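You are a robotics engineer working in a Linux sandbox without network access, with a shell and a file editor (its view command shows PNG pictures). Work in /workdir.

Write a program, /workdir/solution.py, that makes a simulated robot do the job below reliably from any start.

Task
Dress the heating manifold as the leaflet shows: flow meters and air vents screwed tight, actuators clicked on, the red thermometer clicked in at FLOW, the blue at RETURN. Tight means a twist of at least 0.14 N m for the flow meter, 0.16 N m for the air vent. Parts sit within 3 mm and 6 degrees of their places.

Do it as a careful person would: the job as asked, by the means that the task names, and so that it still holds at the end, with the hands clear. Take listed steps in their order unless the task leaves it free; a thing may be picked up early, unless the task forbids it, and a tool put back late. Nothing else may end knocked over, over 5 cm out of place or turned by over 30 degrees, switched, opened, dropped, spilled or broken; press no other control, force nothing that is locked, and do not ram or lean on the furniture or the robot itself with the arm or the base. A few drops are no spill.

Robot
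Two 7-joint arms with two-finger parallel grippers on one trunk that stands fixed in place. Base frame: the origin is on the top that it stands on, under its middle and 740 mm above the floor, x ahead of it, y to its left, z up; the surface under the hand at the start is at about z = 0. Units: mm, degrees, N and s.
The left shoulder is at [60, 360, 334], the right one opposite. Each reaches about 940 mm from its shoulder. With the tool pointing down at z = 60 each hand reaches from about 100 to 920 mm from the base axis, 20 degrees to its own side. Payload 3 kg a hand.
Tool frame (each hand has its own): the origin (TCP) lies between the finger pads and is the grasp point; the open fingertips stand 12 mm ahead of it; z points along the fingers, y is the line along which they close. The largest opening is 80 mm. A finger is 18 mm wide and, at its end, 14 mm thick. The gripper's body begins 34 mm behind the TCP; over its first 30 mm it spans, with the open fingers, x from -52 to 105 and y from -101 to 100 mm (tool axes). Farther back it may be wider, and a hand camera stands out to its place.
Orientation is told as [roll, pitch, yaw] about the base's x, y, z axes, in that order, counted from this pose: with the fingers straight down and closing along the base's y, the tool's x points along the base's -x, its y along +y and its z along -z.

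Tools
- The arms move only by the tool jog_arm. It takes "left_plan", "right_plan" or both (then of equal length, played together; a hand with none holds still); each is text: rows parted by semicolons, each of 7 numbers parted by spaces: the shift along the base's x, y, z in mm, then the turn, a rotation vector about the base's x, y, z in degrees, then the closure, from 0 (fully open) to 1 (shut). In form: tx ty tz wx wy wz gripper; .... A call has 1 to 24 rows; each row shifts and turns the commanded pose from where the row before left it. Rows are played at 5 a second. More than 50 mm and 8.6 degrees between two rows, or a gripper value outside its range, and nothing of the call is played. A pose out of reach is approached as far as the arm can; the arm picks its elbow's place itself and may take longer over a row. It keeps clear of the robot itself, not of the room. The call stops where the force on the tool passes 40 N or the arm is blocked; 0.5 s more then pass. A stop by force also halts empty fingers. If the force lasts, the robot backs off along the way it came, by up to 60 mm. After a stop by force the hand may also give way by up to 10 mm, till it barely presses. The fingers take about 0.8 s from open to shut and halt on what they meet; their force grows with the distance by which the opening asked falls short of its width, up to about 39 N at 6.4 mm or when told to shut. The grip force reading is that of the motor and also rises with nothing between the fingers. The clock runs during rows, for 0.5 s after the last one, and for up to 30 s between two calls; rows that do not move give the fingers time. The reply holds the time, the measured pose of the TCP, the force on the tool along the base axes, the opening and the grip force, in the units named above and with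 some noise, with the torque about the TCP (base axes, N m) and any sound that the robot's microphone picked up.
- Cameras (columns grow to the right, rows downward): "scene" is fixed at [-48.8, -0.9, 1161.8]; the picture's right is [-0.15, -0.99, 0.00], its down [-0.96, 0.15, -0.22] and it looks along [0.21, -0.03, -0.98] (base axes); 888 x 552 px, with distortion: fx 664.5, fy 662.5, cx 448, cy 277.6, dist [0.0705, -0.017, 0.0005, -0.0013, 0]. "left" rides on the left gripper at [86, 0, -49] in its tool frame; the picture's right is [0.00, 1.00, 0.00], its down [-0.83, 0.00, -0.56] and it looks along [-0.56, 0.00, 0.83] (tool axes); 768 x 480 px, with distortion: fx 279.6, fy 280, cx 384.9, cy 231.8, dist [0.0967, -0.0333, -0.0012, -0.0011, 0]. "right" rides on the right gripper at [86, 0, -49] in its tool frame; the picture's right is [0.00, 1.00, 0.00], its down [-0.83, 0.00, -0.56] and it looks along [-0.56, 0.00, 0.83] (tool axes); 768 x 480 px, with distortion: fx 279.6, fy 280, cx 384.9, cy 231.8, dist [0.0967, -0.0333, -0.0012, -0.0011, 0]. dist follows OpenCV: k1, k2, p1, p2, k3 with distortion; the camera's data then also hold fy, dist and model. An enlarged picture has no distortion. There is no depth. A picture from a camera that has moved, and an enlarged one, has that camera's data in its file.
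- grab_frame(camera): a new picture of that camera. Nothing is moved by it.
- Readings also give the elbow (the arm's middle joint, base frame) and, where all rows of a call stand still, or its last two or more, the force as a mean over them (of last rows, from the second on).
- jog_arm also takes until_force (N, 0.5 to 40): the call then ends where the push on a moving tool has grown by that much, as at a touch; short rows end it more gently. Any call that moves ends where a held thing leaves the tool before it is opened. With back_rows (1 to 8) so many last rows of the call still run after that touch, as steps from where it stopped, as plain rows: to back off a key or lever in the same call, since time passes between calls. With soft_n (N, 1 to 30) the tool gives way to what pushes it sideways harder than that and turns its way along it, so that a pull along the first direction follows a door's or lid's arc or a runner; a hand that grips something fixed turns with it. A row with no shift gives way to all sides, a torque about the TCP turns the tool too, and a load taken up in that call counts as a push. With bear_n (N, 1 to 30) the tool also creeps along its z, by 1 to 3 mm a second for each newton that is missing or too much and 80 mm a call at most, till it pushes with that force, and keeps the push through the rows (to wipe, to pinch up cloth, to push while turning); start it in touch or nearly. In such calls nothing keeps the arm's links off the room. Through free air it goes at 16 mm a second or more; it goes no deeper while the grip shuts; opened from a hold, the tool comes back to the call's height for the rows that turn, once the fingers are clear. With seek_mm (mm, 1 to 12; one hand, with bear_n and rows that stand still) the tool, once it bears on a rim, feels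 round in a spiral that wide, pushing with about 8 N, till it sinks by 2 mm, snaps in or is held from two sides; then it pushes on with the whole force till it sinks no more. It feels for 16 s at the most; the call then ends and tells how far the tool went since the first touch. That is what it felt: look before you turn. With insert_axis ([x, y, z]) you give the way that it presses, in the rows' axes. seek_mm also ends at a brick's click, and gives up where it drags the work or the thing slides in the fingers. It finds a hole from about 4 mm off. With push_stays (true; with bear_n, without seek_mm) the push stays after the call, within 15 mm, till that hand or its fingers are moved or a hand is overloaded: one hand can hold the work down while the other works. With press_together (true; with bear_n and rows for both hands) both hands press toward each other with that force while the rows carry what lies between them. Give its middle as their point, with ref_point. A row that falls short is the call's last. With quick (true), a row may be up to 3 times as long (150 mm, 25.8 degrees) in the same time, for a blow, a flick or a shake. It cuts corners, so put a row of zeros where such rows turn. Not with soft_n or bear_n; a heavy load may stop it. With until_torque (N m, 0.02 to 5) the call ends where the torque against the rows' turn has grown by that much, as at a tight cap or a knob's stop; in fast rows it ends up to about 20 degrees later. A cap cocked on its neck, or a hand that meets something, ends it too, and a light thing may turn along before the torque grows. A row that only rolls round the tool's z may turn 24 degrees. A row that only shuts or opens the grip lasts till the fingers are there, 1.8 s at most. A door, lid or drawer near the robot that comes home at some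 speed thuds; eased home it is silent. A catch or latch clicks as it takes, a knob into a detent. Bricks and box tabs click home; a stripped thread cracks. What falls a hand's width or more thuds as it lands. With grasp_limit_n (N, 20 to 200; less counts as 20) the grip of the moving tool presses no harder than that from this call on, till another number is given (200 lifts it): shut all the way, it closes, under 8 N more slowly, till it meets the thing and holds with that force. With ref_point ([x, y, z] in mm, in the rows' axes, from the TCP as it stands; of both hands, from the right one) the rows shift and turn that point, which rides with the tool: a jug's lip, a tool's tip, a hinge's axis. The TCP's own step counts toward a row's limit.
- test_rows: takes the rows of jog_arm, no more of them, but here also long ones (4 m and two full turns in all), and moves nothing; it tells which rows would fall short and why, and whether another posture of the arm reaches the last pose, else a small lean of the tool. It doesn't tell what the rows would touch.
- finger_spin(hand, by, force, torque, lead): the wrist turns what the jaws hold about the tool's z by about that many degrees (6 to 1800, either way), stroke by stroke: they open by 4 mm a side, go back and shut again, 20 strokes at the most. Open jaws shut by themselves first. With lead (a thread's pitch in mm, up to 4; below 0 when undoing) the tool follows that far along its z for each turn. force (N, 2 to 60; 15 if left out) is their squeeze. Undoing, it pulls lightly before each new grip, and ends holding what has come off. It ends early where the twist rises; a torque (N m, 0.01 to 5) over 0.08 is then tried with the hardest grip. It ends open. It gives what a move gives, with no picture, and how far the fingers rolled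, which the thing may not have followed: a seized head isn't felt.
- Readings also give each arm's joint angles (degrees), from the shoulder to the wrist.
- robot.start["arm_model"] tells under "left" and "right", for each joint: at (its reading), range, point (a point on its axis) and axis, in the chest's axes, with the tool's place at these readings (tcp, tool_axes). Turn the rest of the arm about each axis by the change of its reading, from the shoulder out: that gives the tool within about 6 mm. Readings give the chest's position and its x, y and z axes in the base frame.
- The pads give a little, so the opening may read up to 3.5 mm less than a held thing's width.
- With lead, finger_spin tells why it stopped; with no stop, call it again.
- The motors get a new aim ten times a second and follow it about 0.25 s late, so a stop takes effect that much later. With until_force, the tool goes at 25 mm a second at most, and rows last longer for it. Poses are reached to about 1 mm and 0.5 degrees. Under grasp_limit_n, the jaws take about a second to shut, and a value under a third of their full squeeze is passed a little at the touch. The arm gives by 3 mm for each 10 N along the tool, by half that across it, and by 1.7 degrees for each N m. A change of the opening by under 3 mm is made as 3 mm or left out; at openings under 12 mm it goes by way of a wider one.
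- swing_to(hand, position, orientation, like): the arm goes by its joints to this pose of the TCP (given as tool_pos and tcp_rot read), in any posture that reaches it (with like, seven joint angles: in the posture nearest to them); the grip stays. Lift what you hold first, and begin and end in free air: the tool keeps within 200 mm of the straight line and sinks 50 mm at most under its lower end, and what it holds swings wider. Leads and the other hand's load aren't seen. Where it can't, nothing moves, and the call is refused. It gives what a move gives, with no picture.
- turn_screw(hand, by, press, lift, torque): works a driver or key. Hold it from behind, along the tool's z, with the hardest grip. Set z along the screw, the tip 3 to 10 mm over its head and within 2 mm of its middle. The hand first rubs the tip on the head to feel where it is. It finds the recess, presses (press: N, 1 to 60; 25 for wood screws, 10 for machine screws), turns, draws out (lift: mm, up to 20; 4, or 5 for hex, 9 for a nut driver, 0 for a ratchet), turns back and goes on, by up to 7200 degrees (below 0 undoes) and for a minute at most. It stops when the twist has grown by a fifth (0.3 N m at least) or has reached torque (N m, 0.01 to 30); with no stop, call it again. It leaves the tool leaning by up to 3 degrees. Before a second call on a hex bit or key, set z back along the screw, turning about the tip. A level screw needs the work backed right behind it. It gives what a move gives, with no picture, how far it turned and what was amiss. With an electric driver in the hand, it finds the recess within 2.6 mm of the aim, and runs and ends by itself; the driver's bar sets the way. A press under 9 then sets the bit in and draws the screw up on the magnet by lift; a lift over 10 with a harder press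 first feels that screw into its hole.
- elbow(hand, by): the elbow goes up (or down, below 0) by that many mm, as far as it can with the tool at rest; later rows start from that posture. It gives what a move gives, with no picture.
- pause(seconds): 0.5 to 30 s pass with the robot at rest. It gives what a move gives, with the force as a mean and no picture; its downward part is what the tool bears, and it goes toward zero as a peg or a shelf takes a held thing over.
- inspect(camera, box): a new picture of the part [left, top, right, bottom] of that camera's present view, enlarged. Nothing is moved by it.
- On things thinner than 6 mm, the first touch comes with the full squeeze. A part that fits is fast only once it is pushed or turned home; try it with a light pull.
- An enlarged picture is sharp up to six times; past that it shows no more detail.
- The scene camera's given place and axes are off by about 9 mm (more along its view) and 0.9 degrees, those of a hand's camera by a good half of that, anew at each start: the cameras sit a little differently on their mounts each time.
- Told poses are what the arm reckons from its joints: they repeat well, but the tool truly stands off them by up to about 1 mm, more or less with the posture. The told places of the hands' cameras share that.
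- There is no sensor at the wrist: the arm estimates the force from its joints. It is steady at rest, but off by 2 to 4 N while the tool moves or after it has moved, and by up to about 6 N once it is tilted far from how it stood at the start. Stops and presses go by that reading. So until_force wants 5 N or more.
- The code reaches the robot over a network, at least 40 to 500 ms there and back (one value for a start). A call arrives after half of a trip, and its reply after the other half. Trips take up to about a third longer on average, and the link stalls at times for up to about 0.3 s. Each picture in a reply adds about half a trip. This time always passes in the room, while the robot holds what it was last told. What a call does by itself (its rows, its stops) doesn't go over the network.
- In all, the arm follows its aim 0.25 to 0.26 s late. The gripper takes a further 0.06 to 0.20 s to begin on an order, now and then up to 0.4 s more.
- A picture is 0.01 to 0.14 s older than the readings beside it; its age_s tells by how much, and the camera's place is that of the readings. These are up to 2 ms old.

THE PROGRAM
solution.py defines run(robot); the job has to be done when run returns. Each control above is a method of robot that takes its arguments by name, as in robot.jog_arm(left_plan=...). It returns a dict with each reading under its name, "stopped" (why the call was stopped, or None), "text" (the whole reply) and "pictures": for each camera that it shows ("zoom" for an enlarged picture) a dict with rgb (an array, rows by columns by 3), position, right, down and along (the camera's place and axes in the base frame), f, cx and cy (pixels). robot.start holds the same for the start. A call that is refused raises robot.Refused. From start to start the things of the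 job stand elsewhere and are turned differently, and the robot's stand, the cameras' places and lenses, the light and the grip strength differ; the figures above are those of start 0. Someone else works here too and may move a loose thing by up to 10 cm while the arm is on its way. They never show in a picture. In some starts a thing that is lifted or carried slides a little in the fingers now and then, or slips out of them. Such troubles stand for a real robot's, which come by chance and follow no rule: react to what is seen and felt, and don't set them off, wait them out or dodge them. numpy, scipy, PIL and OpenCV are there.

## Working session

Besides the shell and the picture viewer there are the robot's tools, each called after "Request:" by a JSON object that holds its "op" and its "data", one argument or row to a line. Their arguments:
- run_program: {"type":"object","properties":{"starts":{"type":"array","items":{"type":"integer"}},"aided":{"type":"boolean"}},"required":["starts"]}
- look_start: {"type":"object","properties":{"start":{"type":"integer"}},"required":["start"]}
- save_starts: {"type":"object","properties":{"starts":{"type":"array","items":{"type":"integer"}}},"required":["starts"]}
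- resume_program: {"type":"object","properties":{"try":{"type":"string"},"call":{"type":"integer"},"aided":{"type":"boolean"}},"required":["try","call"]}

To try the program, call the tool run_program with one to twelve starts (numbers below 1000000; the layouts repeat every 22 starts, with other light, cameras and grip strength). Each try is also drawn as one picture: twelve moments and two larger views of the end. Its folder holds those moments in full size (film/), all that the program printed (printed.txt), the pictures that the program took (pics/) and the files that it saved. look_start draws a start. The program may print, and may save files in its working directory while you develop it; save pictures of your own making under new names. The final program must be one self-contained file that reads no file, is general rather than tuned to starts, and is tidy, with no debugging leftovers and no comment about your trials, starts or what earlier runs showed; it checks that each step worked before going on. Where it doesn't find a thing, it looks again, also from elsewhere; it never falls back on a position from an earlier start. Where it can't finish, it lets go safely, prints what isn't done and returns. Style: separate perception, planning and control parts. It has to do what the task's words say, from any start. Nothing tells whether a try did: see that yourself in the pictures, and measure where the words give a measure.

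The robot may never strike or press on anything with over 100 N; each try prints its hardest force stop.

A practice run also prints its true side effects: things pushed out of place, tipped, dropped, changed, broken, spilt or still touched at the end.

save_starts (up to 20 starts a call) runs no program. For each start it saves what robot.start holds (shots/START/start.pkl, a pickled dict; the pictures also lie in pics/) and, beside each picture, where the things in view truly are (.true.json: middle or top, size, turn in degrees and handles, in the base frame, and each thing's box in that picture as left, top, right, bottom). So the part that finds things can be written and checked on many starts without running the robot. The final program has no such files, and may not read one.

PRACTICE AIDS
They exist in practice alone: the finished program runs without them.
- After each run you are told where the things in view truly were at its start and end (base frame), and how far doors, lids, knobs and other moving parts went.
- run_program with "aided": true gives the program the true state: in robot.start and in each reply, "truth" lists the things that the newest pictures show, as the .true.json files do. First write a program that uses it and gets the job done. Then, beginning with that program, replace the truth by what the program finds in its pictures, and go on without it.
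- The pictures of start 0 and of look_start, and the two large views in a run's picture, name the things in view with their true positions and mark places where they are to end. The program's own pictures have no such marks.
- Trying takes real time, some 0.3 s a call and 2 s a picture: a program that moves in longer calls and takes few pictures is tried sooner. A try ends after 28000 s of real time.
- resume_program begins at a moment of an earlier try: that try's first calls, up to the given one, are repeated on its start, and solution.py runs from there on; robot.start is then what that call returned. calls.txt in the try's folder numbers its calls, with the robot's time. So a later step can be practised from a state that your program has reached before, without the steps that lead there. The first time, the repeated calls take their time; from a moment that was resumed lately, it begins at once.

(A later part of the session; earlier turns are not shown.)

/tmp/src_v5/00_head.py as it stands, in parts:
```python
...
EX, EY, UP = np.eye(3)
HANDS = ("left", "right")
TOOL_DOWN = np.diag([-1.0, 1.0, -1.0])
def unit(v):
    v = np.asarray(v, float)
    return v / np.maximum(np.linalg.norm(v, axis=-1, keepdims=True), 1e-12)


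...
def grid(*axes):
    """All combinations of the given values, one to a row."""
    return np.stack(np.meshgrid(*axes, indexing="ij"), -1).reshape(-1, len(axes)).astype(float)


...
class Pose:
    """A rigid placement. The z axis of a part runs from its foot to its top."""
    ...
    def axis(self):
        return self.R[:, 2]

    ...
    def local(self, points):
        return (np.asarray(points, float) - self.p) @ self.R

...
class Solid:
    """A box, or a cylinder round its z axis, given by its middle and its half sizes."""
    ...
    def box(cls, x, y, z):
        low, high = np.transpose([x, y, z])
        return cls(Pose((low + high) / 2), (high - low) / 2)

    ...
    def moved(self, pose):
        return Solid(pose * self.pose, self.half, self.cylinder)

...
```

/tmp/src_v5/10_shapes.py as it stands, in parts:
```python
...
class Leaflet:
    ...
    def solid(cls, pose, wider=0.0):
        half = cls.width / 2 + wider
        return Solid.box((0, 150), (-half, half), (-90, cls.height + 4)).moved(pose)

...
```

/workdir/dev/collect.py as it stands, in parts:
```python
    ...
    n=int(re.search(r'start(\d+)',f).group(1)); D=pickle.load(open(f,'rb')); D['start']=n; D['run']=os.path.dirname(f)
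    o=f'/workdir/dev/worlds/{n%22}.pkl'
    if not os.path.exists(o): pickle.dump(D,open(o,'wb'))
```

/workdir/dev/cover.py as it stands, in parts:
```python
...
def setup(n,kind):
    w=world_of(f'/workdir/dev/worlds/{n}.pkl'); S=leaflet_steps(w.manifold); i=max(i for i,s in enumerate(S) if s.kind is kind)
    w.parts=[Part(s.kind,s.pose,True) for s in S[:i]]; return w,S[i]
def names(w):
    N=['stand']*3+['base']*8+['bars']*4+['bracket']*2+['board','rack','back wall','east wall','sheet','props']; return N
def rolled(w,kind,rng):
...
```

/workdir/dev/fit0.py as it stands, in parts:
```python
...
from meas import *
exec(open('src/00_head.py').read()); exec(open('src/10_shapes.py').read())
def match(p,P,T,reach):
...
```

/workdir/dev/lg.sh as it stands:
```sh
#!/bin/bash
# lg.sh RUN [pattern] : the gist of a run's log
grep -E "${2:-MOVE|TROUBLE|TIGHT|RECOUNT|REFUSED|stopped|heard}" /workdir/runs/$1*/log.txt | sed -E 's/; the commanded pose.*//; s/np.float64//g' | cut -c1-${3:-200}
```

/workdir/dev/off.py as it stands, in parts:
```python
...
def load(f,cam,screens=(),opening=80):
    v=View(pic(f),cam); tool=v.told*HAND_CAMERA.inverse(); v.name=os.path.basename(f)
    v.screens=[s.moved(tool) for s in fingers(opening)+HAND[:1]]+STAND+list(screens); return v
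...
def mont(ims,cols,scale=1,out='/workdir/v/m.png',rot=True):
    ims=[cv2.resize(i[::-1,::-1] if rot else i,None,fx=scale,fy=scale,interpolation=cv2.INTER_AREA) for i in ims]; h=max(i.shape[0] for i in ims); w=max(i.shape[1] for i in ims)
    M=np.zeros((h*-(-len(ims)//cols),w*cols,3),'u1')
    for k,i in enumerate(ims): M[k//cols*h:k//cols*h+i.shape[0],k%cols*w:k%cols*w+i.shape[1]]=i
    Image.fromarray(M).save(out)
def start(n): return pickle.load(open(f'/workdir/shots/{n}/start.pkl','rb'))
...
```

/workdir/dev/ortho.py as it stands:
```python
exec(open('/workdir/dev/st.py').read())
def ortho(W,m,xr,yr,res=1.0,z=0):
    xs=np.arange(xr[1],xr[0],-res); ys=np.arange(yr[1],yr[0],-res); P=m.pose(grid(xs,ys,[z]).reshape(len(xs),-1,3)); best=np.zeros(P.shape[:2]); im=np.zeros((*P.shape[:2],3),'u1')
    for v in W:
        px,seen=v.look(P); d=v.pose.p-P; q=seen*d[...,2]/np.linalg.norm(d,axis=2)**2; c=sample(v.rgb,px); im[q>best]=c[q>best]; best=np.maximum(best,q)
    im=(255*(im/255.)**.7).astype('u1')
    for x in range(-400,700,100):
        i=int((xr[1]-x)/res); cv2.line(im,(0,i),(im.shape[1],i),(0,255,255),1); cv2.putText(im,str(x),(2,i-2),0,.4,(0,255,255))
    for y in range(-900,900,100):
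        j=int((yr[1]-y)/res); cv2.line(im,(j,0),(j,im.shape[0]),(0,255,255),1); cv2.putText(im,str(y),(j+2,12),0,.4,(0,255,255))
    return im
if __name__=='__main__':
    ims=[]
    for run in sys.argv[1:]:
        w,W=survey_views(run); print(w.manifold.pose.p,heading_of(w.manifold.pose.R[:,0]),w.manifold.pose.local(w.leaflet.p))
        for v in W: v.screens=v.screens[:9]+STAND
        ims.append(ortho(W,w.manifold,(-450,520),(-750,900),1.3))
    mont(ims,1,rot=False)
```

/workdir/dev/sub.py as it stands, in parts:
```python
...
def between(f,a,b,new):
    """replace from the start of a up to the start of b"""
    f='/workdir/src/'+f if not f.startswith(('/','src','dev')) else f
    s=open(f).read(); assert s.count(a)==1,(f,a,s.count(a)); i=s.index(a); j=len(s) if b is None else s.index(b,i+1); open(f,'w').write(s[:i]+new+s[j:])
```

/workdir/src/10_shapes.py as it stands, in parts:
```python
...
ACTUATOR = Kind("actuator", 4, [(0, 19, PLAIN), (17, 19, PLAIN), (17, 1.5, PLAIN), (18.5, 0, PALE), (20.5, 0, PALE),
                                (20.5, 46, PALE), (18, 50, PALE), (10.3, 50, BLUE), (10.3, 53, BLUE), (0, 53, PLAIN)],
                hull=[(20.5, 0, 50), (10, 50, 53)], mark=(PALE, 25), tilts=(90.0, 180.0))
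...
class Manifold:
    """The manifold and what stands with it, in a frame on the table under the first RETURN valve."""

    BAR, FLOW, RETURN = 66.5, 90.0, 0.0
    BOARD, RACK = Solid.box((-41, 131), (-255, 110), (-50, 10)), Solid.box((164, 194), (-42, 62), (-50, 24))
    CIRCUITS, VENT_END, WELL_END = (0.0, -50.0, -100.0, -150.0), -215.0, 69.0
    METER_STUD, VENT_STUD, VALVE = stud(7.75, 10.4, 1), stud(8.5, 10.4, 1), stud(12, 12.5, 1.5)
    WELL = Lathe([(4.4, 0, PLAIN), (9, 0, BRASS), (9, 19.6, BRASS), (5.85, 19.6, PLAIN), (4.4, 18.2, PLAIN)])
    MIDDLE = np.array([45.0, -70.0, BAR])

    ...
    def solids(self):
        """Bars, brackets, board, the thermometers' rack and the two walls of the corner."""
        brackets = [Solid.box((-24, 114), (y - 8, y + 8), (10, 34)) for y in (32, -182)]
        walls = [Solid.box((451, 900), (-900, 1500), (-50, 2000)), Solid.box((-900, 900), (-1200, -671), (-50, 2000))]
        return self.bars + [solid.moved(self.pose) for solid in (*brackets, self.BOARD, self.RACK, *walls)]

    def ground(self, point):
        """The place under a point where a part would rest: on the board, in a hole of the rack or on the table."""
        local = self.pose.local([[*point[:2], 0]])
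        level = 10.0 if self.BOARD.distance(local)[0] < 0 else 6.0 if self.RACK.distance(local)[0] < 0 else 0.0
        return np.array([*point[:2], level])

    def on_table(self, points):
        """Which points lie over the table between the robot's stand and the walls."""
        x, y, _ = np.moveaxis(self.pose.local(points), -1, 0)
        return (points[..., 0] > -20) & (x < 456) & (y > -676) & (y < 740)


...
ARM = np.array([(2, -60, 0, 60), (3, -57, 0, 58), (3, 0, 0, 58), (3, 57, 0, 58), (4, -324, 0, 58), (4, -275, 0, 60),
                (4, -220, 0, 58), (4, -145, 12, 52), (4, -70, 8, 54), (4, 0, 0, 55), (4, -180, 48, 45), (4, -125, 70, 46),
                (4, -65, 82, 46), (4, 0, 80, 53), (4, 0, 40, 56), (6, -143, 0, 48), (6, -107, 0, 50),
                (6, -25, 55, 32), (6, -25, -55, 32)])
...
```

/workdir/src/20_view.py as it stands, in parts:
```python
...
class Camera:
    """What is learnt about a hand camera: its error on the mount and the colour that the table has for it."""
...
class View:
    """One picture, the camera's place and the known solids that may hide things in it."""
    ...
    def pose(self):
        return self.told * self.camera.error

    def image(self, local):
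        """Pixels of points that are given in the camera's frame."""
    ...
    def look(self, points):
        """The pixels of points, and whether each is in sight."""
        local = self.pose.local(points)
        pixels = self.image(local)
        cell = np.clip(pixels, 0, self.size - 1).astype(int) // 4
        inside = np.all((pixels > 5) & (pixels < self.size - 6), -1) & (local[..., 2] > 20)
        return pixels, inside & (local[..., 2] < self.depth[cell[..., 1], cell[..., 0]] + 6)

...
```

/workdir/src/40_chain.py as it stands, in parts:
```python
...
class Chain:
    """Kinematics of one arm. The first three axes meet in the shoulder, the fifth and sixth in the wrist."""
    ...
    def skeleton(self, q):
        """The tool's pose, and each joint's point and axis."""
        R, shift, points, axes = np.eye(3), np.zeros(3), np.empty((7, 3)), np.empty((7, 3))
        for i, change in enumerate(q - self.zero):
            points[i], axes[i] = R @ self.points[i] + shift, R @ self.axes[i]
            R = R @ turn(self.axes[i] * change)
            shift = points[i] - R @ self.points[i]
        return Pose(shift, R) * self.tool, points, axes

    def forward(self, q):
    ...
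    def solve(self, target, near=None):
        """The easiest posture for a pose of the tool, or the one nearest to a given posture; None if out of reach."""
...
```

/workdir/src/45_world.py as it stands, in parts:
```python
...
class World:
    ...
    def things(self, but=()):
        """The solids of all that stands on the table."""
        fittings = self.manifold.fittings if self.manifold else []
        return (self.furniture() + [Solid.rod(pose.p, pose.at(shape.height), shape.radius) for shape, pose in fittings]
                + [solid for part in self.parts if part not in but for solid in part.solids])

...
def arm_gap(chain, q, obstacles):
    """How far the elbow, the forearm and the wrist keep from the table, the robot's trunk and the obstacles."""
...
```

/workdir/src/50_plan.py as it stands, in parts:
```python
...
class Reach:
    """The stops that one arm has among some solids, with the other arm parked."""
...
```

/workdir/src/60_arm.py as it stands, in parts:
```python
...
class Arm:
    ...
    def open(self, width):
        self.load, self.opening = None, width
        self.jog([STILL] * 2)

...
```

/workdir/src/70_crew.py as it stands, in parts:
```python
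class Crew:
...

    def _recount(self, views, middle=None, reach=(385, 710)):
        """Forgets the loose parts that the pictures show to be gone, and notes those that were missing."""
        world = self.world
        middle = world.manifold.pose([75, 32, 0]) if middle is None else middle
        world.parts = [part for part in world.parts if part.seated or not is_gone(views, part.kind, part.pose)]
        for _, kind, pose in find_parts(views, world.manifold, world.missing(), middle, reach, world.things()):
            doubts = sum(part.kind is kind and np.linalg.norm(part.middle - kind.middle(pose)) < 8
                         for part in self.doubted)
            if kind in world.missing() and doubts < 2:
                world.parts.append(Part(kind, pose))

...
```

```bash
cd /workdir; export OMP_NUM_THREADS=1 OPENBLAS_NUM_THREADS=1; cat > /tmp/a.py <<'E'
exec(open("/workdir/dev/cover.py").read().rsplit("if __name__",1)[0])
w,seat=setup(10,ACTUATOR)
for sd,y in (('left',640),('left',300),('right',-400)):
    c=w.chains[sd]; q=c.solve(Pose([389,y,20],TOOL_DOWN)); r=Reach(w,sd,w.things()); print(sd,q,arm_gap(c,q,r.for_arm))
    tool,points,axes=c.skeleton(q); print(points,axes)
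E
python3 /tmp/a.py
```

```text
left [-40.46  23.09   0.02 147.46  -0.04   9.45 -40.38] -150.61275875985757
[[ 59.87 359.79 333.9 ]
 [ 59.87 359.79 333.9 ]
 [154.25 440.23 624.55]
 [211.99 489.39 592.25]
 [321.93 583.07 226.99]
 [321.93 583.07 226.99]
 [388.95 640.08 120.  ]] [[ 0.    0.   -1.  ]
 [-0.65  0.76  0.  ]
 [-0.3  -0.25 -0.92]
 [-0.65  0.76 -0.  ]
 [-0.13 -0.11  0.99]
 [-0.65  0.76  0.  ]
 [ 0.   -0.    1.  ]]
left [ 10.25  16.87   0.   164.12  -0.09  -0.99  10.38] -154.95716603014483
[[ 59.87 359.79 333.9 ]
 [ 59.87 359.79 333.9 ]
 [150.18 343.43 636.28]
 [227.8  329.35 612.38]
 [302.43 315.91 226.99]
 [302.43 315.91 226.99]
 [388.98 300.08 120.  ]] [[ 0.    0.   -1.  ]
 [ 0.18  0.98  0.  ]
 [-0.29  0.05 -0.96]
 [ 0.18  0.98  0.  ]
 [ 0.02 -0.    1.  ]
 [ 0.18  0.98  0.  ]
 [ 0.   -0.    1.  ]]
right [ -6.86  16.73  -0.01 164.59  -0.    -1.32  -6.88] 40.79520601584028
[[  59.73 -360.21  333.9 ]
 [  59.73 -360.21  333.9 ]
 [ 150.08 -371.08  636.59]
 [ 228.49 -380.53  612.8 ]
 [ 301.63 -389.45  226.99]
 [ 301.63 -389.45  226.99]
 [ 388.99 -399.92  120.  ]] [[ 0.    0.    1.  ]
 [ 0.12  0.99  0.  ]
 [ 0.29 -0.03  0.96]
 [ 0.12  0.99 -0.  ]
 [-0.02  0.   -1.  ]
 [ 0.12  0.99 -0.  ]
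 [-0.    0.   -1.  ]]
```

```bash
cd /workdir; export OMP_NUM_THREADS=1 OPENBLAS_NUM_THREADS=1; python3 - <<'E'
import sys; sys.path.insert(0,'dev'); from sub import *
sub('40_chain.py','''        """The tool's pose, and each joint's point and axis."""''','''        """The tool's pose, and each joint's point and axis. The axes along the links lead toward the hand."""''')
sub('40_chain.py',"        return Pose(shift, R) * self.tool, points, axes\n","        axes[::2] *= np.sign(self.axes[0] @ UP)\n        return Pose(shift, R) * self.tool, points, axes\n")
E
cat > /tmp/a.py <<'E'
exec(open('/workdir/dev/st.py').read())
ims=[]
for n in range(22):
    s=start(n); ch={h:Chain(s['arm_model'][h],Pose(s['chest position'],np.transpose(s['chest axes']))) for h in HANDS}
    v=View(s['pictures']['scene'],Camera()); im=v.rgb.copy(); ok=False
    for h in HANDS:
        tool,points,axes=ch[h].skeleton(np.array(s[h+'_joint angles'])); joint, axes, radii = ARM[:, 0], np.vstack([axes, tool.R[:, 1]]), ARM[:, 3]
        B=points[joint] + ARM[:, 1:2] * axes[joint] + ARM[:, 2:3] * axes[joint + 1]
        if h=='left': ok=v.look(B[[11,13]])[1].all()
        for p,r,row in list(zip(B,radii,ARM))[7:]:
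            l=v.pose.local(p); d=unit(l); a=unit(np.cross(d,EX)); b=np.cross(d,a); ph=np.linspace(0,6.283,40)[:,None]
            px=v.image(l+r*(a*np.cos(ph)+b*np.sin(ph))); cv2.polylines(im,[np.int32(px)],True,(255,0,0) if row[2]<45 or row[0]==6 else (0,160,0),1)
    if ok: ims.append(im); print(n)
mont(ims[:4],2,rot=False)
E
python3 /tmp/a.py
```

```text
1
2
3
5
7
8
11
15
18
20
21
```

View /workdir/v/m.png

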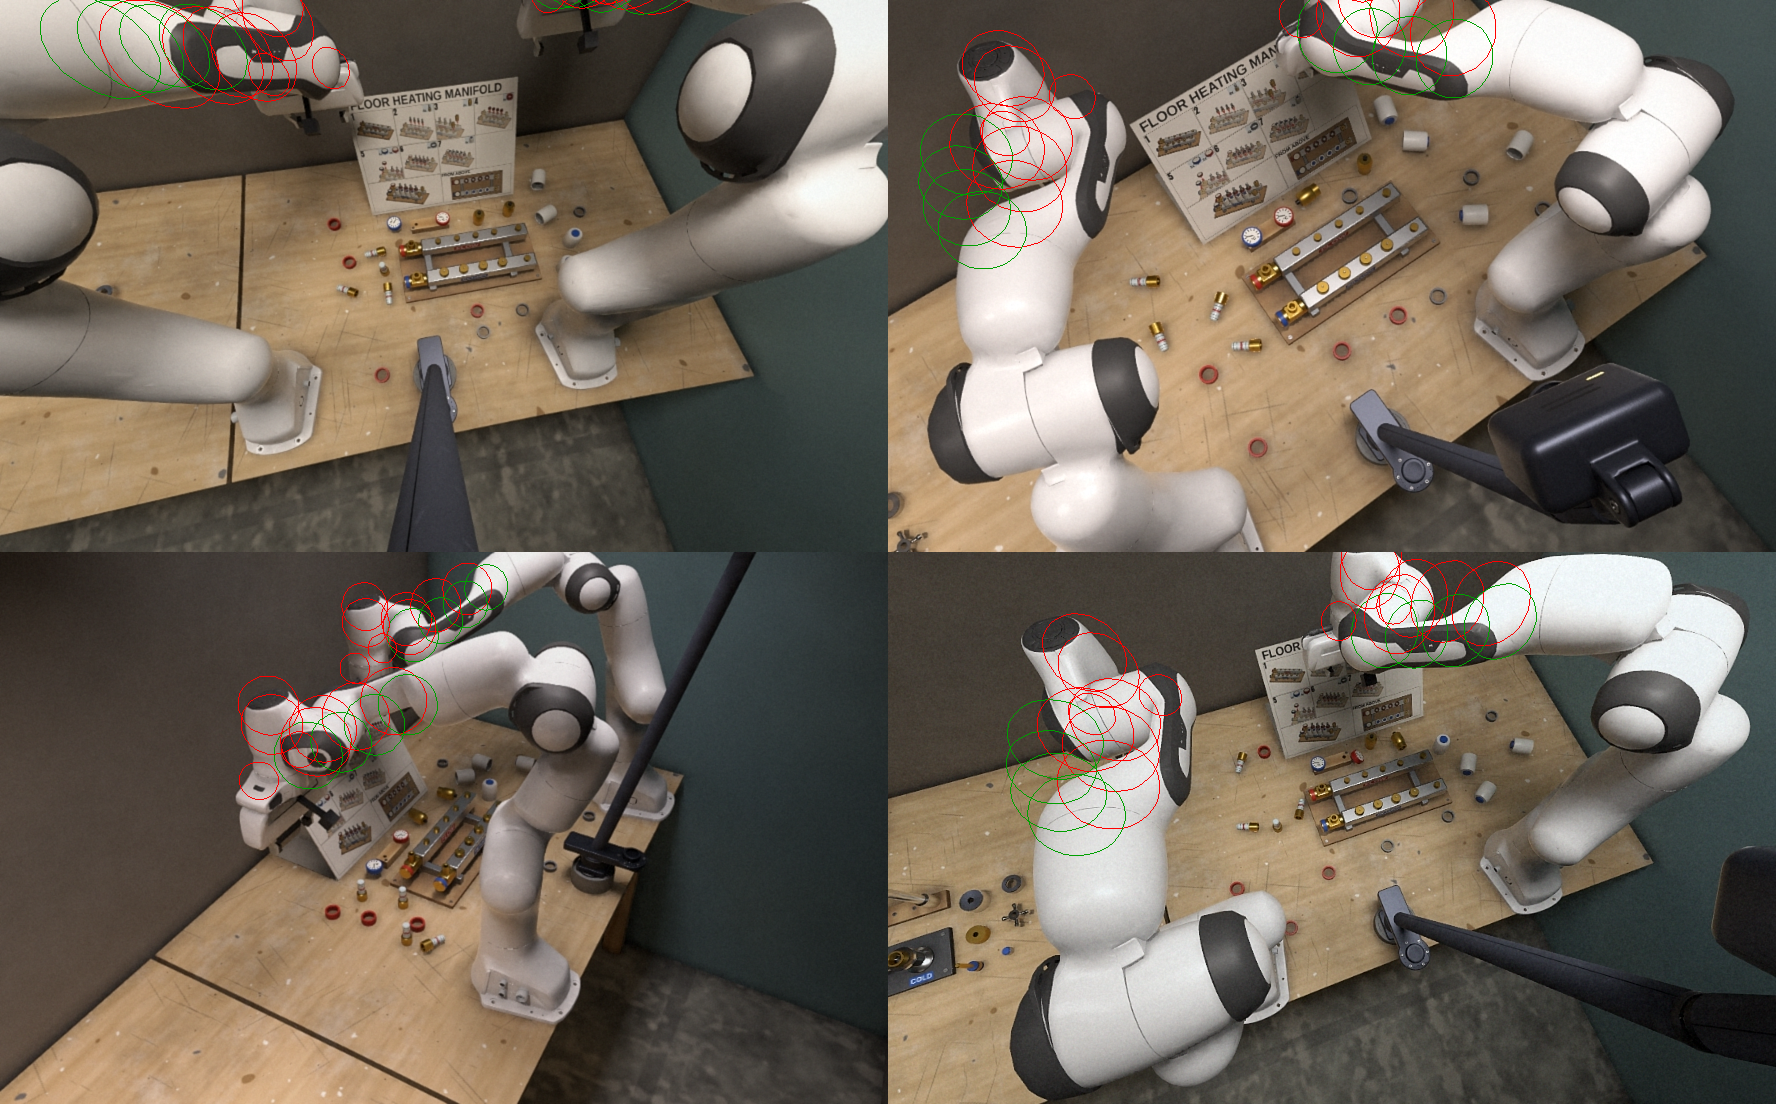

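```bash
cd /workdir; export OMP_NUM_THREADS=1 OPENBLAS_NUM_THREADS=1; python3 - <<'E'
import sys; sys.path.insert(0,'dev'); from sub import *
sub('40_chain.py','''The axes along the links lead toward the hand."""''','''The arms are mirror images, and so are these axes."""''')
sub('40_chain.py',"        axes[::2] *= np.sign(self.axes[0] @ UP)\n        return Pose(shift, R) * self.tool, points, axes\n","        return Pose(shift, R) * self.tool, points, axes * np.sign(self.axes[0] @ UP)\n")
sub('10_shapes.py',"(6, -143, 0, 48)","(6, -141, 0, 52)")
E
cat > /tmp/a.py <<'E'
exec(open('/workdir/dev/ortho.py').read().rsplit('if __name',1)[0])
ims=[]
for n in range(40):
    s=start(n); v=View(s['pictures']['scene'],Camera()); D=pickle.load(open(f'/workdir/dev/worlds/{n%22}.pkl','rb')); m=Manifold(Pose(*D['manifold']))
    W=[v,View(s['pictures']['left'],Camera())]
    if sum(x.look(m.pose(grid([-100,100,300],[800,950],[0])))[1].sum() for x in W)>=4:
        im=ortho(W,m,(-400,520),(450,1300),3.); cv2.putText(im,str(n),(200,290),0,.7,(255,0,0),2); ims.append(im)
print(len(ims)); mont(ims[:24],6,rot=False)
E
python3 /tmp/a.py
```

```text
12
```

View /workdir/v/m.png

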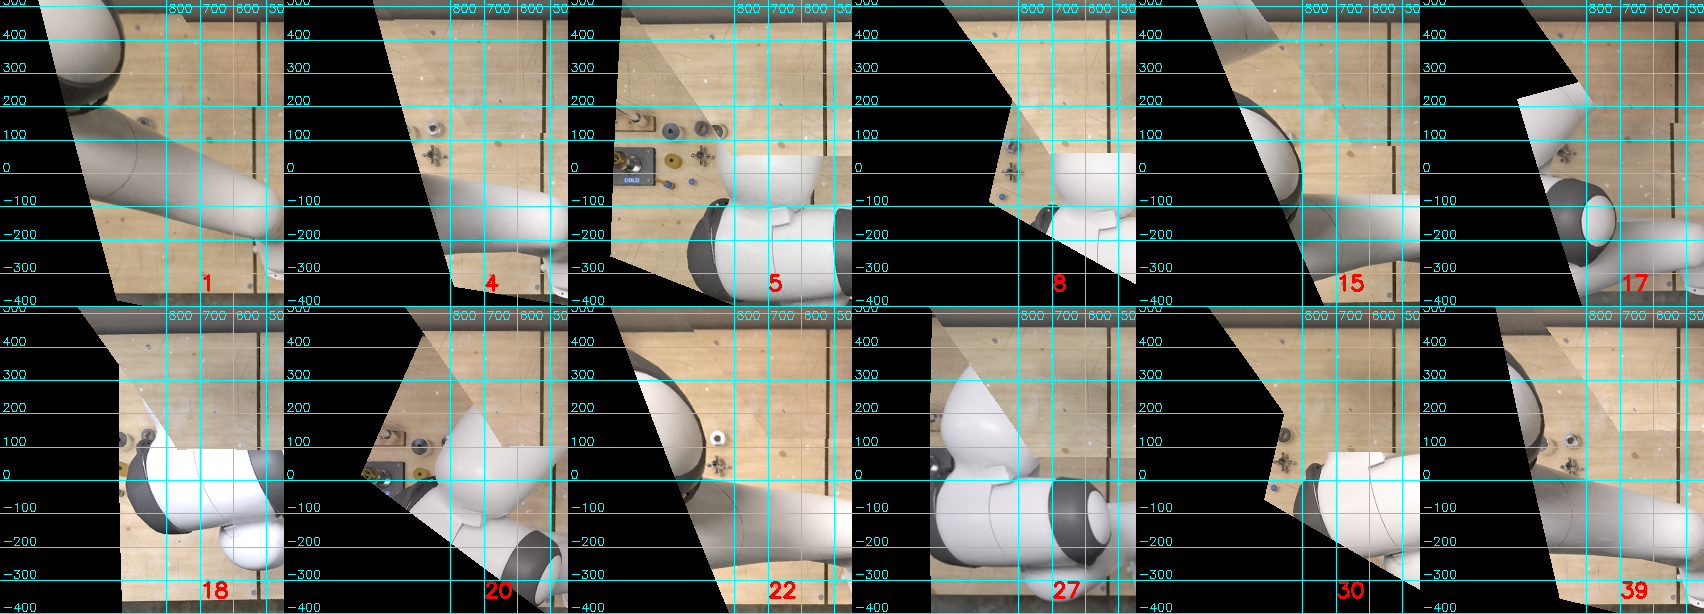

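```bash
cd /workdir; export OMP_NUM_THREADS=1 OPENBLAS_NUM_THREADS=1; python3 - <<'E'
import sys; sys.path.insert(0,'dev'); from sub import *
between('10_shapes.py','''        """Bars, brackets, board''','    def ground','''        """Bars, brackets, board, the thermometers' rack, the two walls of the corner and the next workplace."""
        brackets = [Solid.box((-24, 114), (y - 8, y + 8), (10, 34)) for y in (32, -182)]
        bounds = [Solid.box((451, 900), (-900, 1500), (-50, 2000)), Solid.box((-900, 900), (-1200, -671), (-50, 2000)),
                  Solid.box((-400, 460), (790, 1500), (-50, 300))]
        return self.bars + [solid.moved(self.pose) for solid in (*brackets, self.BOARD, self.RACK, *bounds)]

''')
sub('10_shapes.py',"(y < 740)","(y < 780)")
sub('70_crew.py',"reach=(385, 710)","reach=(385, 730)")
sub('70_crew.py',"pose([75, 32, 0])","pose([75, 52, 0])")
sub('dev/cover.py',"'east wall','sheet'","'east wall','next','sheet'")
E
python3 dev/cover.py avm 400; time python3 dev/cover2.py a
```

```text
actuator no grip: 54 of 400 {'open': '0/246', 'board': '13/66', 'sheet': '14/45', 'base': '11/13', 'back wall': '8/10', 'rack': '2/8', 'stand': '2/4', 'next': '1/3', 'between': '2/2', 'east wall': '0/1', 'on board': '0/1', 'props': '1/1'} max time 0.4
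air vent no grip: 39 of 400 {'open': '0/245', 'board': '5/66', 'sheet': '6/41', 'rack': '5/12', 'base': '8/10', 'back wall': '6/9', 'between': '5/6', 'stand': '1/4', 'next': '0/3', 'on board': '1/2', 'props': '2/2'} max time 0.4
flow meter no grip: 22 of 400 {'open': '0/254', 'board': '4/72', 'sheet': '2/40', 'rack': '1/10', 'between': '6/7', 'props': '4/5', 'base': '2/4', 'east wall': '0/3', 'on board': '1/2', 'next': '0/1', 'back wall': '1/1', 'stand': '1/1'} max time 0.3
24 2 back wall [707, -509] -93 [('r', 'P', -30, 0, 0, 0, 0, 0.7)]
84 18 back wall [716, 387] -90 [('l', 'P', -30, 0, 0, -6, 0, 0.1)]
132 0 back wall [705, 232] -92 [('l', 'P', -30, 0, 5, 0, -12, 0.6)]
197 21 back wall [715, 226] -90 [('l', 'P', -30, 0, 0, -6, 0, 0.3), ('r', 'P', 55, 0, 0, -6, 0, 1.2)]
217 19 back wall [714, 196] -91 {}
232 12 back wall [706, -440] -82 [('r', 'P', -30, 0, 0, 0, 0, 0.4)]
265 1 back wall [632, -381] -69 [('r', 'P', 55, 12, 5, -12, -12, 0.7)]
280 16 back wall [706, 236] -83 [('l', 'P', -30, -12, 5, 0, -12, 0.8)]
8 8 base [151, 391] 115 {}
34 12 base [108, 265] 87 [('l', 'X', 7, 145, 20, 0, 0, 0.6)]
127 17 base [163, -402] 105 [('r', 'X', 7, 145, 40, 0, 0, 0.6), ('r', 'P', 55, -24, 0, -12, 0, 0.7)]
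153 21 base [193, 360] 84 [('l', 'P', 55, 0, 0, 0, 0, 0.3), ('r', 'P', 55, 0, 0, 0, 0, 0.4)]
237 17 base [133, -435] 75 {}
245 3 base [146, -318] 120 {}
255 13 base [193, 345] 76 [('l', 'P', 55, 0, 0, 0, 0, 0.3), ('r', 'P', 55, 0, 0, 0, 0, 0.5)]
301 15 base [139, -445] 125 [('r', 'X', 16, 145, 20, 0, 0, 0.9)]
319 11 base [178, 425] 105 [('l', 'P', 55, 0, 0, 0, 0, 0.4), ('l', 'X', 36, -35, -40, 0, 0, 0.6), ('r', 'P', 45, -24, 5, -12, 12, 0.8)]
354 2 base [158, -316] 70 {}
389 15 base [55, -245] -179 [('l', 'P', -30, 0, 0, -12, 0, 1.8)]
335 5 between [324, -83] 86 {}
357 5 between [308, -266] 42 [('l', 'X', 7, 90, 20, 12, 1, 0.3), ('l', 'P', -30, -24, 0, -6, 0, 0.3), ('r', 'X', 7, 110, 20, 12, 3, 1.5), ('r', 'P', 45, -24, 0, 0, 0, 0.8)]
29 7 board [288, -338] 1 [('l', 'P', -12, 0, 5, 0, 12, 1.1), ('r', 'P', -24, 0, 0, 0, 0, 1.7)]
36 14 board [358, 66] -176 [('l', 'P', -12, 0, 0, 0, 0, 0.7), ('r', 'P', -12, 0, 0, 0, 0, 1.2)]
39 17 board [266, -347] -21 [('l', 'P', 0, 0, 5, -6, 0, 2.0), ('r', 'P', -12, 0, 5, 0, 12, 1.9), ('r', 'X', 36, -50, -40, 0, 0, 1.1)]
102 14 board [312, 64] 179 [('l', 'X', 7, 90, 0, 12, 1, 1.0), ('l', 'P', -24, 0, 0, 0, 0, 0.8), ('r', 'X', 7, 90, 0, 12, 1, 0.3), ('r', 'P', -12, 0, 0, 0, 0, 0.8)]
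137 5 board [441, -103] -180 [('l', 'X', 16, -90, 0, 0, 0, 0.1), ('r', 'X', 16, -90, 0, 0, 0, 0.2)]
169 15 board [364, 168] 166 [('l', 'P', -12, 0, 0, 0, 0, 0.5), ('l', 'X', 43, 90, 0, 24, 8, 0.5), ('r', 'P', -12, 0, 0, 0, 0, 0.4), ('r', 'X', 43, 90, 0, 24, 8, 0.2)]
171 17 board [260, 75] -165 [('l', 'P', 0, 0, 5, 0, 0, 0.2), ('l', 'X', 36, -70, -40, 0, 0, 0.7), ('r', 'P', 0, 0, 5, 0, 0, 1.6), ('r', 'X', 43, 90, -20, 12, 1, 0.2)]
185 9 board [217, -292] -106 [('r', 'P', -12, 0, 5, -6, -12, 1.9)]
267 3 board [219, 135] -85 [('l', 'P', -12, 0, 5, 0, -12, 1.5), ('r', 'P', -12, 0, 0, 0, 0, 1.0)]
285 21 board [222, -329] -20 [('r', 'X', 26, 90, 20, 12, 1, 2.3)]
295 9 board [301, -338] -2 [('l', 'P', -12, 0, 5, 0, 12, 1.2), ('r', 'P', -24, 0, 0, 0, 0, 1.7), ('r', 'X', 36, 70, 0, 24, 10, 2.2)]
337 7 board [214, -302] -80 [('r', 'P', -12, -12, 5, 0, -12, 1.9)]
358 6 board [445, -183] 52 [('l', 'X', 43, -70, -20, 0, 0, 0.3), ('l', 'P', 35, 12, 0, 0, 0, 0.4), ('r', 'X', 43, -70, -20, 0, 0, 0.1), ('r', 'P', 35, 12, 0, 0, 0, 0.5)]
116 6 next [387, 700] 0 [('l', 'P', -30, 0, 0, 0, 0, 1.1)]
220 0 props [655, -219] 2 {}
149 17 rack [473, -137] 71 [('l', 'P', 12, -12, 0, 0, 0, 0.7), ('r', 'P', 12, -12, 0, 0, 0, 0.8)]
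296 10 rack [499, 207] 96 [('l', 'P', 24, 0, 5, 0, 0, 1.3), ('r', 'P', 24, 0, 5, 0, 0, 0.8)]
10 10 sheet [617, -160] -62 [('r', 'X', 36, -70, 0, 24, 10, 0.7)]
66 0 sheet [565, 179] -169 [('l', 'P', -30, 0, 0, 0, 0, 0.5), ('l', 'X', 26, 130, 40, 0, 0, 0.8), ('r', 'P', 35, 0, 5, 0, -12, 0.2)]
73 7 sheet [582, -359] 15 [('r', 'P', 35, 12, 5, -6, 12, 0.8)]
104 16 sheet [506, -99] -86 [('l', 'P', 0, 0, 0, 0, 0, 0.2), ('r', 'P', 0, 0, 0, 0, 0, 0.1)]
121 11 sheet [508, -66] -90 [('l', 'P', 0, 0, 5, 0, 0, 0.1), ('r', 'P', 0, 0, 5, 0, 0, 0.1)]
148 16 sheet [491, -28] 34 [('l', 'X', 36, -90, -20, 0, 0, 0.2), ('l', 'P', 0, 24, 5, 0, 12, 0.3), ('r', 'X', 36, -90, -20, 0, 0, 0.1), ('r', 'P', 0, 24, 5, 0, 12, 0.4)]
176 0 sheet [601, -289] -25 [('r', 'P', 55, 24, 5, -12, 0, 0.5)]
208 10 sheet [580, 274] 75 [('l', 'X', 43, -70, 0, -24, 10, 0.7)]
215 17 sheet [561, -384] -2 [('r', 'P', 24, 0, 0, 0, 0, 0.4), ('r', 'X', 7, -110, 40, 0, 0, 0.6)]
219 21 sheet [507, -284] -68 [('l', 'P', 0, 0, 5, 0, 0, 0.2), ('r', 'P', 0, 0, 5, 0, 0, 0.1)]
247 5 sheet [529, 139] -153 [('l', 'P', -24, 0, 0, 0, 0, 0.7), ('l', 'X', 36, 70, -40, 0, 0, 0.4), ('r', 'P', -24, 0, 0, 0, 0, 1.9), ('r', 'X', 36, 70, -40, 0, 0, 0.4)]
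257 15 sheet [524, 236] -162 [('l', 'P', -24, 0, 0, 0, 0, 0.6), ('l', 'X', 36, 70, -40, 0, 0, 0.2), ('r', 'P', -12, -12, 5, 0, 0, 2.8), ('r', 'X', 36, 70, -40, 0, 0, 0.4)]
317 9 sheet [567, -357] 57 [('r', 'X', 7, 145, 20, 0, 0, 0.5), ('r', 'P', 55, -24, 5, 0, 12, 0.3)]
345 15 sheet [493, -90] -72 [('l', 'P', 24, 0, 5, 0, 0, 0.7), ('r', 'P', 24, 0, 5, 0, 0, 1.1)]
53 9 stand [70, 37] 119 [('l', 'P', -30, 0, 5, -12, 0, 1.3), ('r', 'P', 55, 0, 0, -12, 0, 0.7)]
113 3 stand [20, -78] 10 [('r', 'P', -30, 12, 0, 0, 0, 2.8)]
real	0m45.140s
user	1m26.029s
sys	0m0.125s
```

```bash
cd /workdir; export OMP_NUM_THREADS=1 OPENBLAS_NUM_THREADS=1; python3 dev/cover2.py v | cut -c1-190; python3 dev/cover2.py m | cut -c1-190
```

```text
84 18 back wall [720, 387] -90 {'left room': 2}
132 0 back wall [705, 232] -92 [('l', 'P', -30, 0, 9, 0, -12, 0.6)]
197 21 back wall [716, 226] -75 [('l', 'P', -30, -12, 0, -6, 0, 0.4), ('r', 'P', 55, -12, 5, -6, 0, 1.1)]
217 19 back wall [719, 196] -88 {}
265 1 back wall [632, -381] -69 [('r', 'P', 55, 12, 9, -6, -12, 0.7)]
280 16 back wall [712, 237] -83 [('l', 'P', -30, -12, 9, -6, -12, 0.8)]
8 8 base [146, 389] 115 {}
34 12 base [105, 265] 90 [('l', 'X', 7, 145, 20, 0, 4, 0.5)]
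127 17 base [156, -405] 111 [('r', 'X', 7, 145, 20, 0, 4, 0.7)]
237 17 base [127, -434] 75 {}
245 3 base [143, -319] 117 {}
301 15 base [139, -445] 125 [('r', 'X', 20, 145, 20, 0, 4, 0.9)]
354 2 base [154, -315] 70 {}
389 15 base [53, -248] -179 {'left room': 2, 'right room': 2}
57 13 between [331, -201] 56 {}
202 4 between [337, -154] -72 {}
269 5 between [318, -100] 90 {}
322 14 between [317, -123] 90 {}
335 5 between [320, -83] 86 {}
128 18 board [436, -75] -180 [('l', 'X', 7, -90, 0, 0, 0, 0.1), ('r', 'X', 7, -90, 0, 0, 0, 0.2)]
137 5 board [436, -132] -180 [('l', 'X', 7, -90, 0, 0, 0, 0.1), ('r', 'X', 7, -90, 0, 0, 0, 0.2)]
185 9 board [217, -292] -106 [('l', 'P', 12, 12, 9, 6, 12, 0.9), ('r', 'P', -12, 0, 5, -6, 0, 2.4)]
285 21 board [222, -327] -14 [('r', 'X', 20, 90, 0, -12, 5, 2.0), ('r', 'P', 0, -24, 9, 0, 12, 2.5)]
337 7 board [217, -301] -80 [('r', 'P', 0, 0, 9, 0, -12, 2.1)]
342 12 on board [246, -116] -62 [('l', 'X', 7, 110, 20, 12, 6, 0.4), ('l', 'P', -12, -24, 5, 0, 0, 0.9), ('r', 'X', 7, 110, 20, 12, 6, 0.9), ('r', 'P', 24, -24, 0, 0, 0, 1.0)]
220 0 props [658, -214] 2 {}
260 18 props [645, 160] -108 {}
149 17 rack [469, -136] 71 [('l', 'P', 12, -12, 0, -6, 0, 0.7), ('l', 'X', 7, -70, -40, 0, 0, 0.5), ('r', 'P', 12, -12, 0, -6, 0, 0.8), ('r', 'X', 7, -70, -40, 0, 0, 0.2)]
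210 12 rack [442, 12] -166 [('l', 'X', 38, 90, -20, 12, 5, 0.4), ('r', 'X', 38, 90, -20, 12, 5, 0.3)]
211 13 rack [455, -124] -5 {}
299 13 rack [462, -127] 10 [('l', 'X', 7, 90, 0, 24, 10, 0.2), ('r', 'X', 7, 90, 0, 24, 10, 1.3)]
305 19 rack [453, 113] -173 [('l', 'X', 38, 90, -20, 12, 5, 0.3), ('r', 'X', 38, 90, -20, 12, 5, 0.2)]
10 10 sheet [617, -160] -62 {}
73 7 sheet [577, -334] 18 {}
134 2 sheet [504, -292] -73 [('l', 'P', 0, 0, 5, -6, 0, 0.2), ('r', 'P', 0, 0, 5, -6, 0, 0.1)]
176 0 sheet [601, -289] -25 {}
208 10 sheet [572, 277] 75 {'left room': 1, 'right room': 1}
317 9 sheet [568, -349] 69 [('r', 'X', 7, 145, 20, 0, 4, 0.4)]
53 9 stand [66, 35] 122 [('l', 'P', 55, -12, 9, -6, -12, 0.7), ('r', 'P', 55, -12, 9, -6, -12, 0.8)]
106 18 back wall [725, -478] 83 {}
34 12 base [108, 270] 87 {}
209 11 base [175, -366] -93 [('l', 'P', 55, 12, 9, 5, 0, 0.5), ('r', 'P', 55, 0, 9, 5, 0, 0.7)]
57 13 between [332, -208] 56 {}
202 4 between [315, -93] -87 {}
269 5 between [347, -76] 87 {}
322 14 between [315, -125] 96 {}
335 5 between [343, -89] 83 {}
357 5 between [319, -234] 93 [('l', 'X', 5, 110, 20, -12, 8, 0.4), ('r', 'X', 5, -110, 20, -12, 8, 1.4)]
66 0 board [427, -70] -90 [('l', 'P', -12, 0, 9, 5, 0, 0.2), ('r', 'P', -12, 0, 9, 5, 0, 0.3)]
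107 19 board [445, -22] -179 [('l', 'X', 40, 130, 20, 0, 8, 0.5), ('r', 'X', 40, 130, 20, 0, 8, 0.3)]
185 9 board [210, -283] -106 {'left room': 3, 'right room': 3}
267 3 board [232, 123] -85 [('l', 'P', 55, 0, 9, -5, 0, 1.6), ('r', 'P', 0, 0, 9, -5, 0, 0.4)]
342 12 on board [256, -114] -83 [('l', 'P', -12, -12, 9, -5, 0, 0.5)]
73 7 props [627, -292] 12 {}
280 16 props [654, 116] -83 {}
287 1 props [550, 40] 2 {}
317 9 props [639, -284] 6 {}
148 16 rack [477, -29] -20 [('l', 'X', 40, -90, 0, 12, 10, 0.2), ('r', 'X', 40, -90, 0, 12, 10, 0.4)]
99 11 sheet [565, 206] -164 {}
288 2 sheet [501, -200] -69 [('l', 'P', 24, 0, 9, -5, 0, 0.6), ('r', 'P', 24, 0, 9, -5, 0, 1.3)]
116 6 stand [-38, 49] 54 [('l', 'P', 55, -24, 9, 5, 0, 1.1)]
```

```bash
cd /workdir; dev/lg.sh 039_start50 "MOVE|TROUBLE|RECOUNT" 230 | sed -n 5,60p
```

```text
[80] MOVE air vent ^ right h35 t0 s0 r0 [ 478.9 -268.2   27. ] tilt 0 -> [180.  50.  27.] cost 0.0 -0.0 cpu 82
[95] TROUBLE the air vent does not sit in the fingers as it should
[110] RECOUNT gone [] new [] missing ['flow meter'] cpu 84
[110] MOVE air vent ^ right h35 t0 s0 r0 [ 479.3 -266.3   27. ] tilt 0 -> [180.  50.  27.] cost 0.0 -0.0 cpu 86
[125] TROUBLE the air vent does not sit in the fingers as it should
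[140] RECOUNT gone [] new [] missing ['flow meter'] cpu 89
[140] MOVE air vent ^ right h35 t0 s0 r0 [ 477.6 -265.5   27. ] tilt 0 -> [280. 100.  27.] cost 0.0 0.0 cpu 91
[154] TROUBLE the air vent does not sit in the fingers as it should
[168] RECOUNT gone [] new [] missing ['flow meter'] cpu 94
[168] MOVE air vent ^ right h35 t0 s0 r0 [ 477.4 -263.4   27. ] tilt 0 -> [280. 100.  27.] cost 0.0 0.0 cpu 96
[182] TROUBLE the air vent does not sit in the fingers as it should
[196] RECOUNT gone [] new [] missing ['flow meter'] cpu 99
[196] MOVE air vent ^ right h35 t0 s0 r0 [ 475.3 -262.4   27. ] tilt 0 -> [280. 100.  27.] cost 0.1 0.0 cpu 101
[211] TROUBLE the air vent does not sit in the fingers as it should
[225] RECOUNT gone [] new [] missing ['flow meter'] cpu 104
[225] MOVE air vent ^ left h35 t0 s0 r0 [ 471.4 -265.1   27. ] tilt 0 -> [530. 350.  27.] cost 0.1 0.1 cpu 105
[248] MOVE air vent ~ left h28 t-70 s0 r12 [ 470.1 -147.4   16. ] tilt 90 -> [480. 500.  16.] cost 2.9 0.1 cpu 107
[271] MOVE adapter ring ^ right h9.5 t0 s0 r0 [ 486.4 -350.7    5.5] tilt 0 -> [580.  200.    5.5] cost 0.1 0.2 cpu 110
[295] MOVE flow meter 1 right h44 t0 s0 r0 [399.4  83.3  28. ] tilt 0 -> [374.6 -65.9  94.5] cost 0.1 0.1 cpu 113
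[320] TROUBLE the right arm does not get to its place
[321] TROUBLE the flow meter slipped out of the fingers
[328] RECOUNT gone [('flow meter', [445.0, 205.0, 11.0], 97)] new [] missing ['flow meter'] cpu 116
[382] RECOUNT gone [('actuator', [381.0, -448.0, 26.0], 0)] new [('flow meter', [446.0, 205.0, 11.0], 97), ('flow meter', [254.0, 105.0, 11.0], 97)] missing ['actuator'] cpu 138
[382] MOVE flow meter 1 right h44 t0 s0 r0 [373.8 -65.7 103.8] tilt 0 -> [374.6 -65.9  94.5] cost 0.0 0.1 cpu 138
[411] TROUBLE the right arm does not get to its place
[413] TROUBLE the flow meter slipped out of the fingers
[424] RECOUNT gone [('actuator', [449.0, -458.0, 20.0], 90), ('adapter ring', [393.0, -260.0, 26.0], 90)] new [('adapter ring', [348.0, -34.0, 26.0], 90)] missing ['actuator'] cpu 147
[424] MOVE flow meter 1 right h44 t0 s0 r0 [373.6 -65.9 101.9] tilt 0 -> [374.6 -65.9  94.5] cost 0.0 0.0 cpu 147
[441] TROUBLE the flow meter does not sit in the fingers as it should
[452] RECOUNT gone [('actuator', [595.0, -399.0, 20.0], 90)] new [('actuator', [521.0, -100.0, 26.0], 180)] missing ['actuator'] cpu 158
[452] MOVE flow meter 1 right h44 t0 s0 r0 [373.4 -65.9 100.5] tilt 1 -> [374.6 -65.9  94.5] cost 0.0 0.0 cpu 158
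[469] TROUBLE the flow meter does not sit in the fingers as it should
[480] RECOUNT gone [] new [('actuator', [531.0, -15.0, 20.0], 90)] missing ['actuator'] cpu 168
[480] MOVE flow meter 1 right h44 t0 s0 r0 [373.4 -65.9  99.2] tilt 1 -> [374.6 -65.9  94.5] cost 0.1 0.1 cpu 168
[494] TROUBLE the flow meter is stuck
[504] RECOUNT gone [] new [] missing ['actuator'] cpu 174
[504] MOVE flow meter 1 left h44 t0 s0 r0 [373.3 -66.3  98.6] tilt 1 -> [374.6 -65.9  94.5] cost 0.1 0.1 cpu 174
[558] MOVE actuator ~ right h16 t180 s0 r0 [520.7 -99.5  26.5] tilt 180 -> [ 380.  -550.    26.5] cost 0.8 0.0 cpu 182
[565] TROUBLE the actuator is not where it was expected
[573] RECOUNT gone [('flow meter', [347.0, 113.0, 11.0], 97), ('flow meter', [254.0, 105.0, 11.0], 97), ('actuator', [531.0, -15.0, 20.0], 90)] new [] missing ['flow meter', 'actuator'] cpu 187
[624] RECOUNT gone [] new [('flow meter', [254.0, 105.0, 11.0], 97), ('flow meter', [347.0, 114.0, 11.0], 97), ('actuator', [587.0, -403.0, 20.0], 90), ('actuator', [448.0, -461.0, 20.0], 90), ('actuator', [334.0, -20.0, 30.0], 90
[624] MOVE flow meter ~ left h11 t-90 s0 r0 [347.  113.7  11. ] tilt 97 -> [380. 400.  11.] cost 0.2 0.7 cpu 214
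[641] MOVE flow meter ^ left h42 t72 s0 r0 [379.9 397.   11. ] tilt 97 -> [330. 550.  28.] cost 0.2 0.1 cpu 217
[659] MOVE flow meter 2 left h44 t0 s0 r0 [330.2 550.3  28. ] tilt 0 -> [ 374.9 -115.9   94.5] cost 0.7 0.0 cpu 219
[711] MOVE flow meter ^ right h42 t72 s0 r0 [445.6 204.6  11. ] tilt 97 -> [430. 150.  28.] cost 0.3 0.4 cpu 222
[730] TROUBLE the flow meter does not sit in the fingers as it should
[746] RECOUNT gone [] new [] missing [] cpu 224
[746] MOVE flow meter ^ right h42 t72 s0 r0 [444.6 209.5  11. ] tilt 97 -> [430. 150.  28.] cost 0.2 0.4 cpu 226
[762] TROUBLE the flow meter does not sit in the fingers as it should
[778] RECOUNT gone [] new [] missing [] cpu 227
[778] MOVE flow meter ^ right h42 t72 s0 r0 [442.  208.2  11. ] tilt 97 -> [430. 150.  28.] cost 0.2 0.4 cpu 229
[794] TROUBLE the flow meter does not sit in the fingers as it should
[810] RECOUNT gone [] new [] missing [] cpu 230
[810] MOVE flow meter ^ right h42 t72 s0 r0 [438.8 211.2  11. ] tilt 97 -> [ 330. -550.   28.] cost 0.2 0.1 cpu 232
[826] TROUBLE the flow meter does not sit in the fingers as it should
[842] RECOUNT gone [] new [] missing [] cpu 234
```

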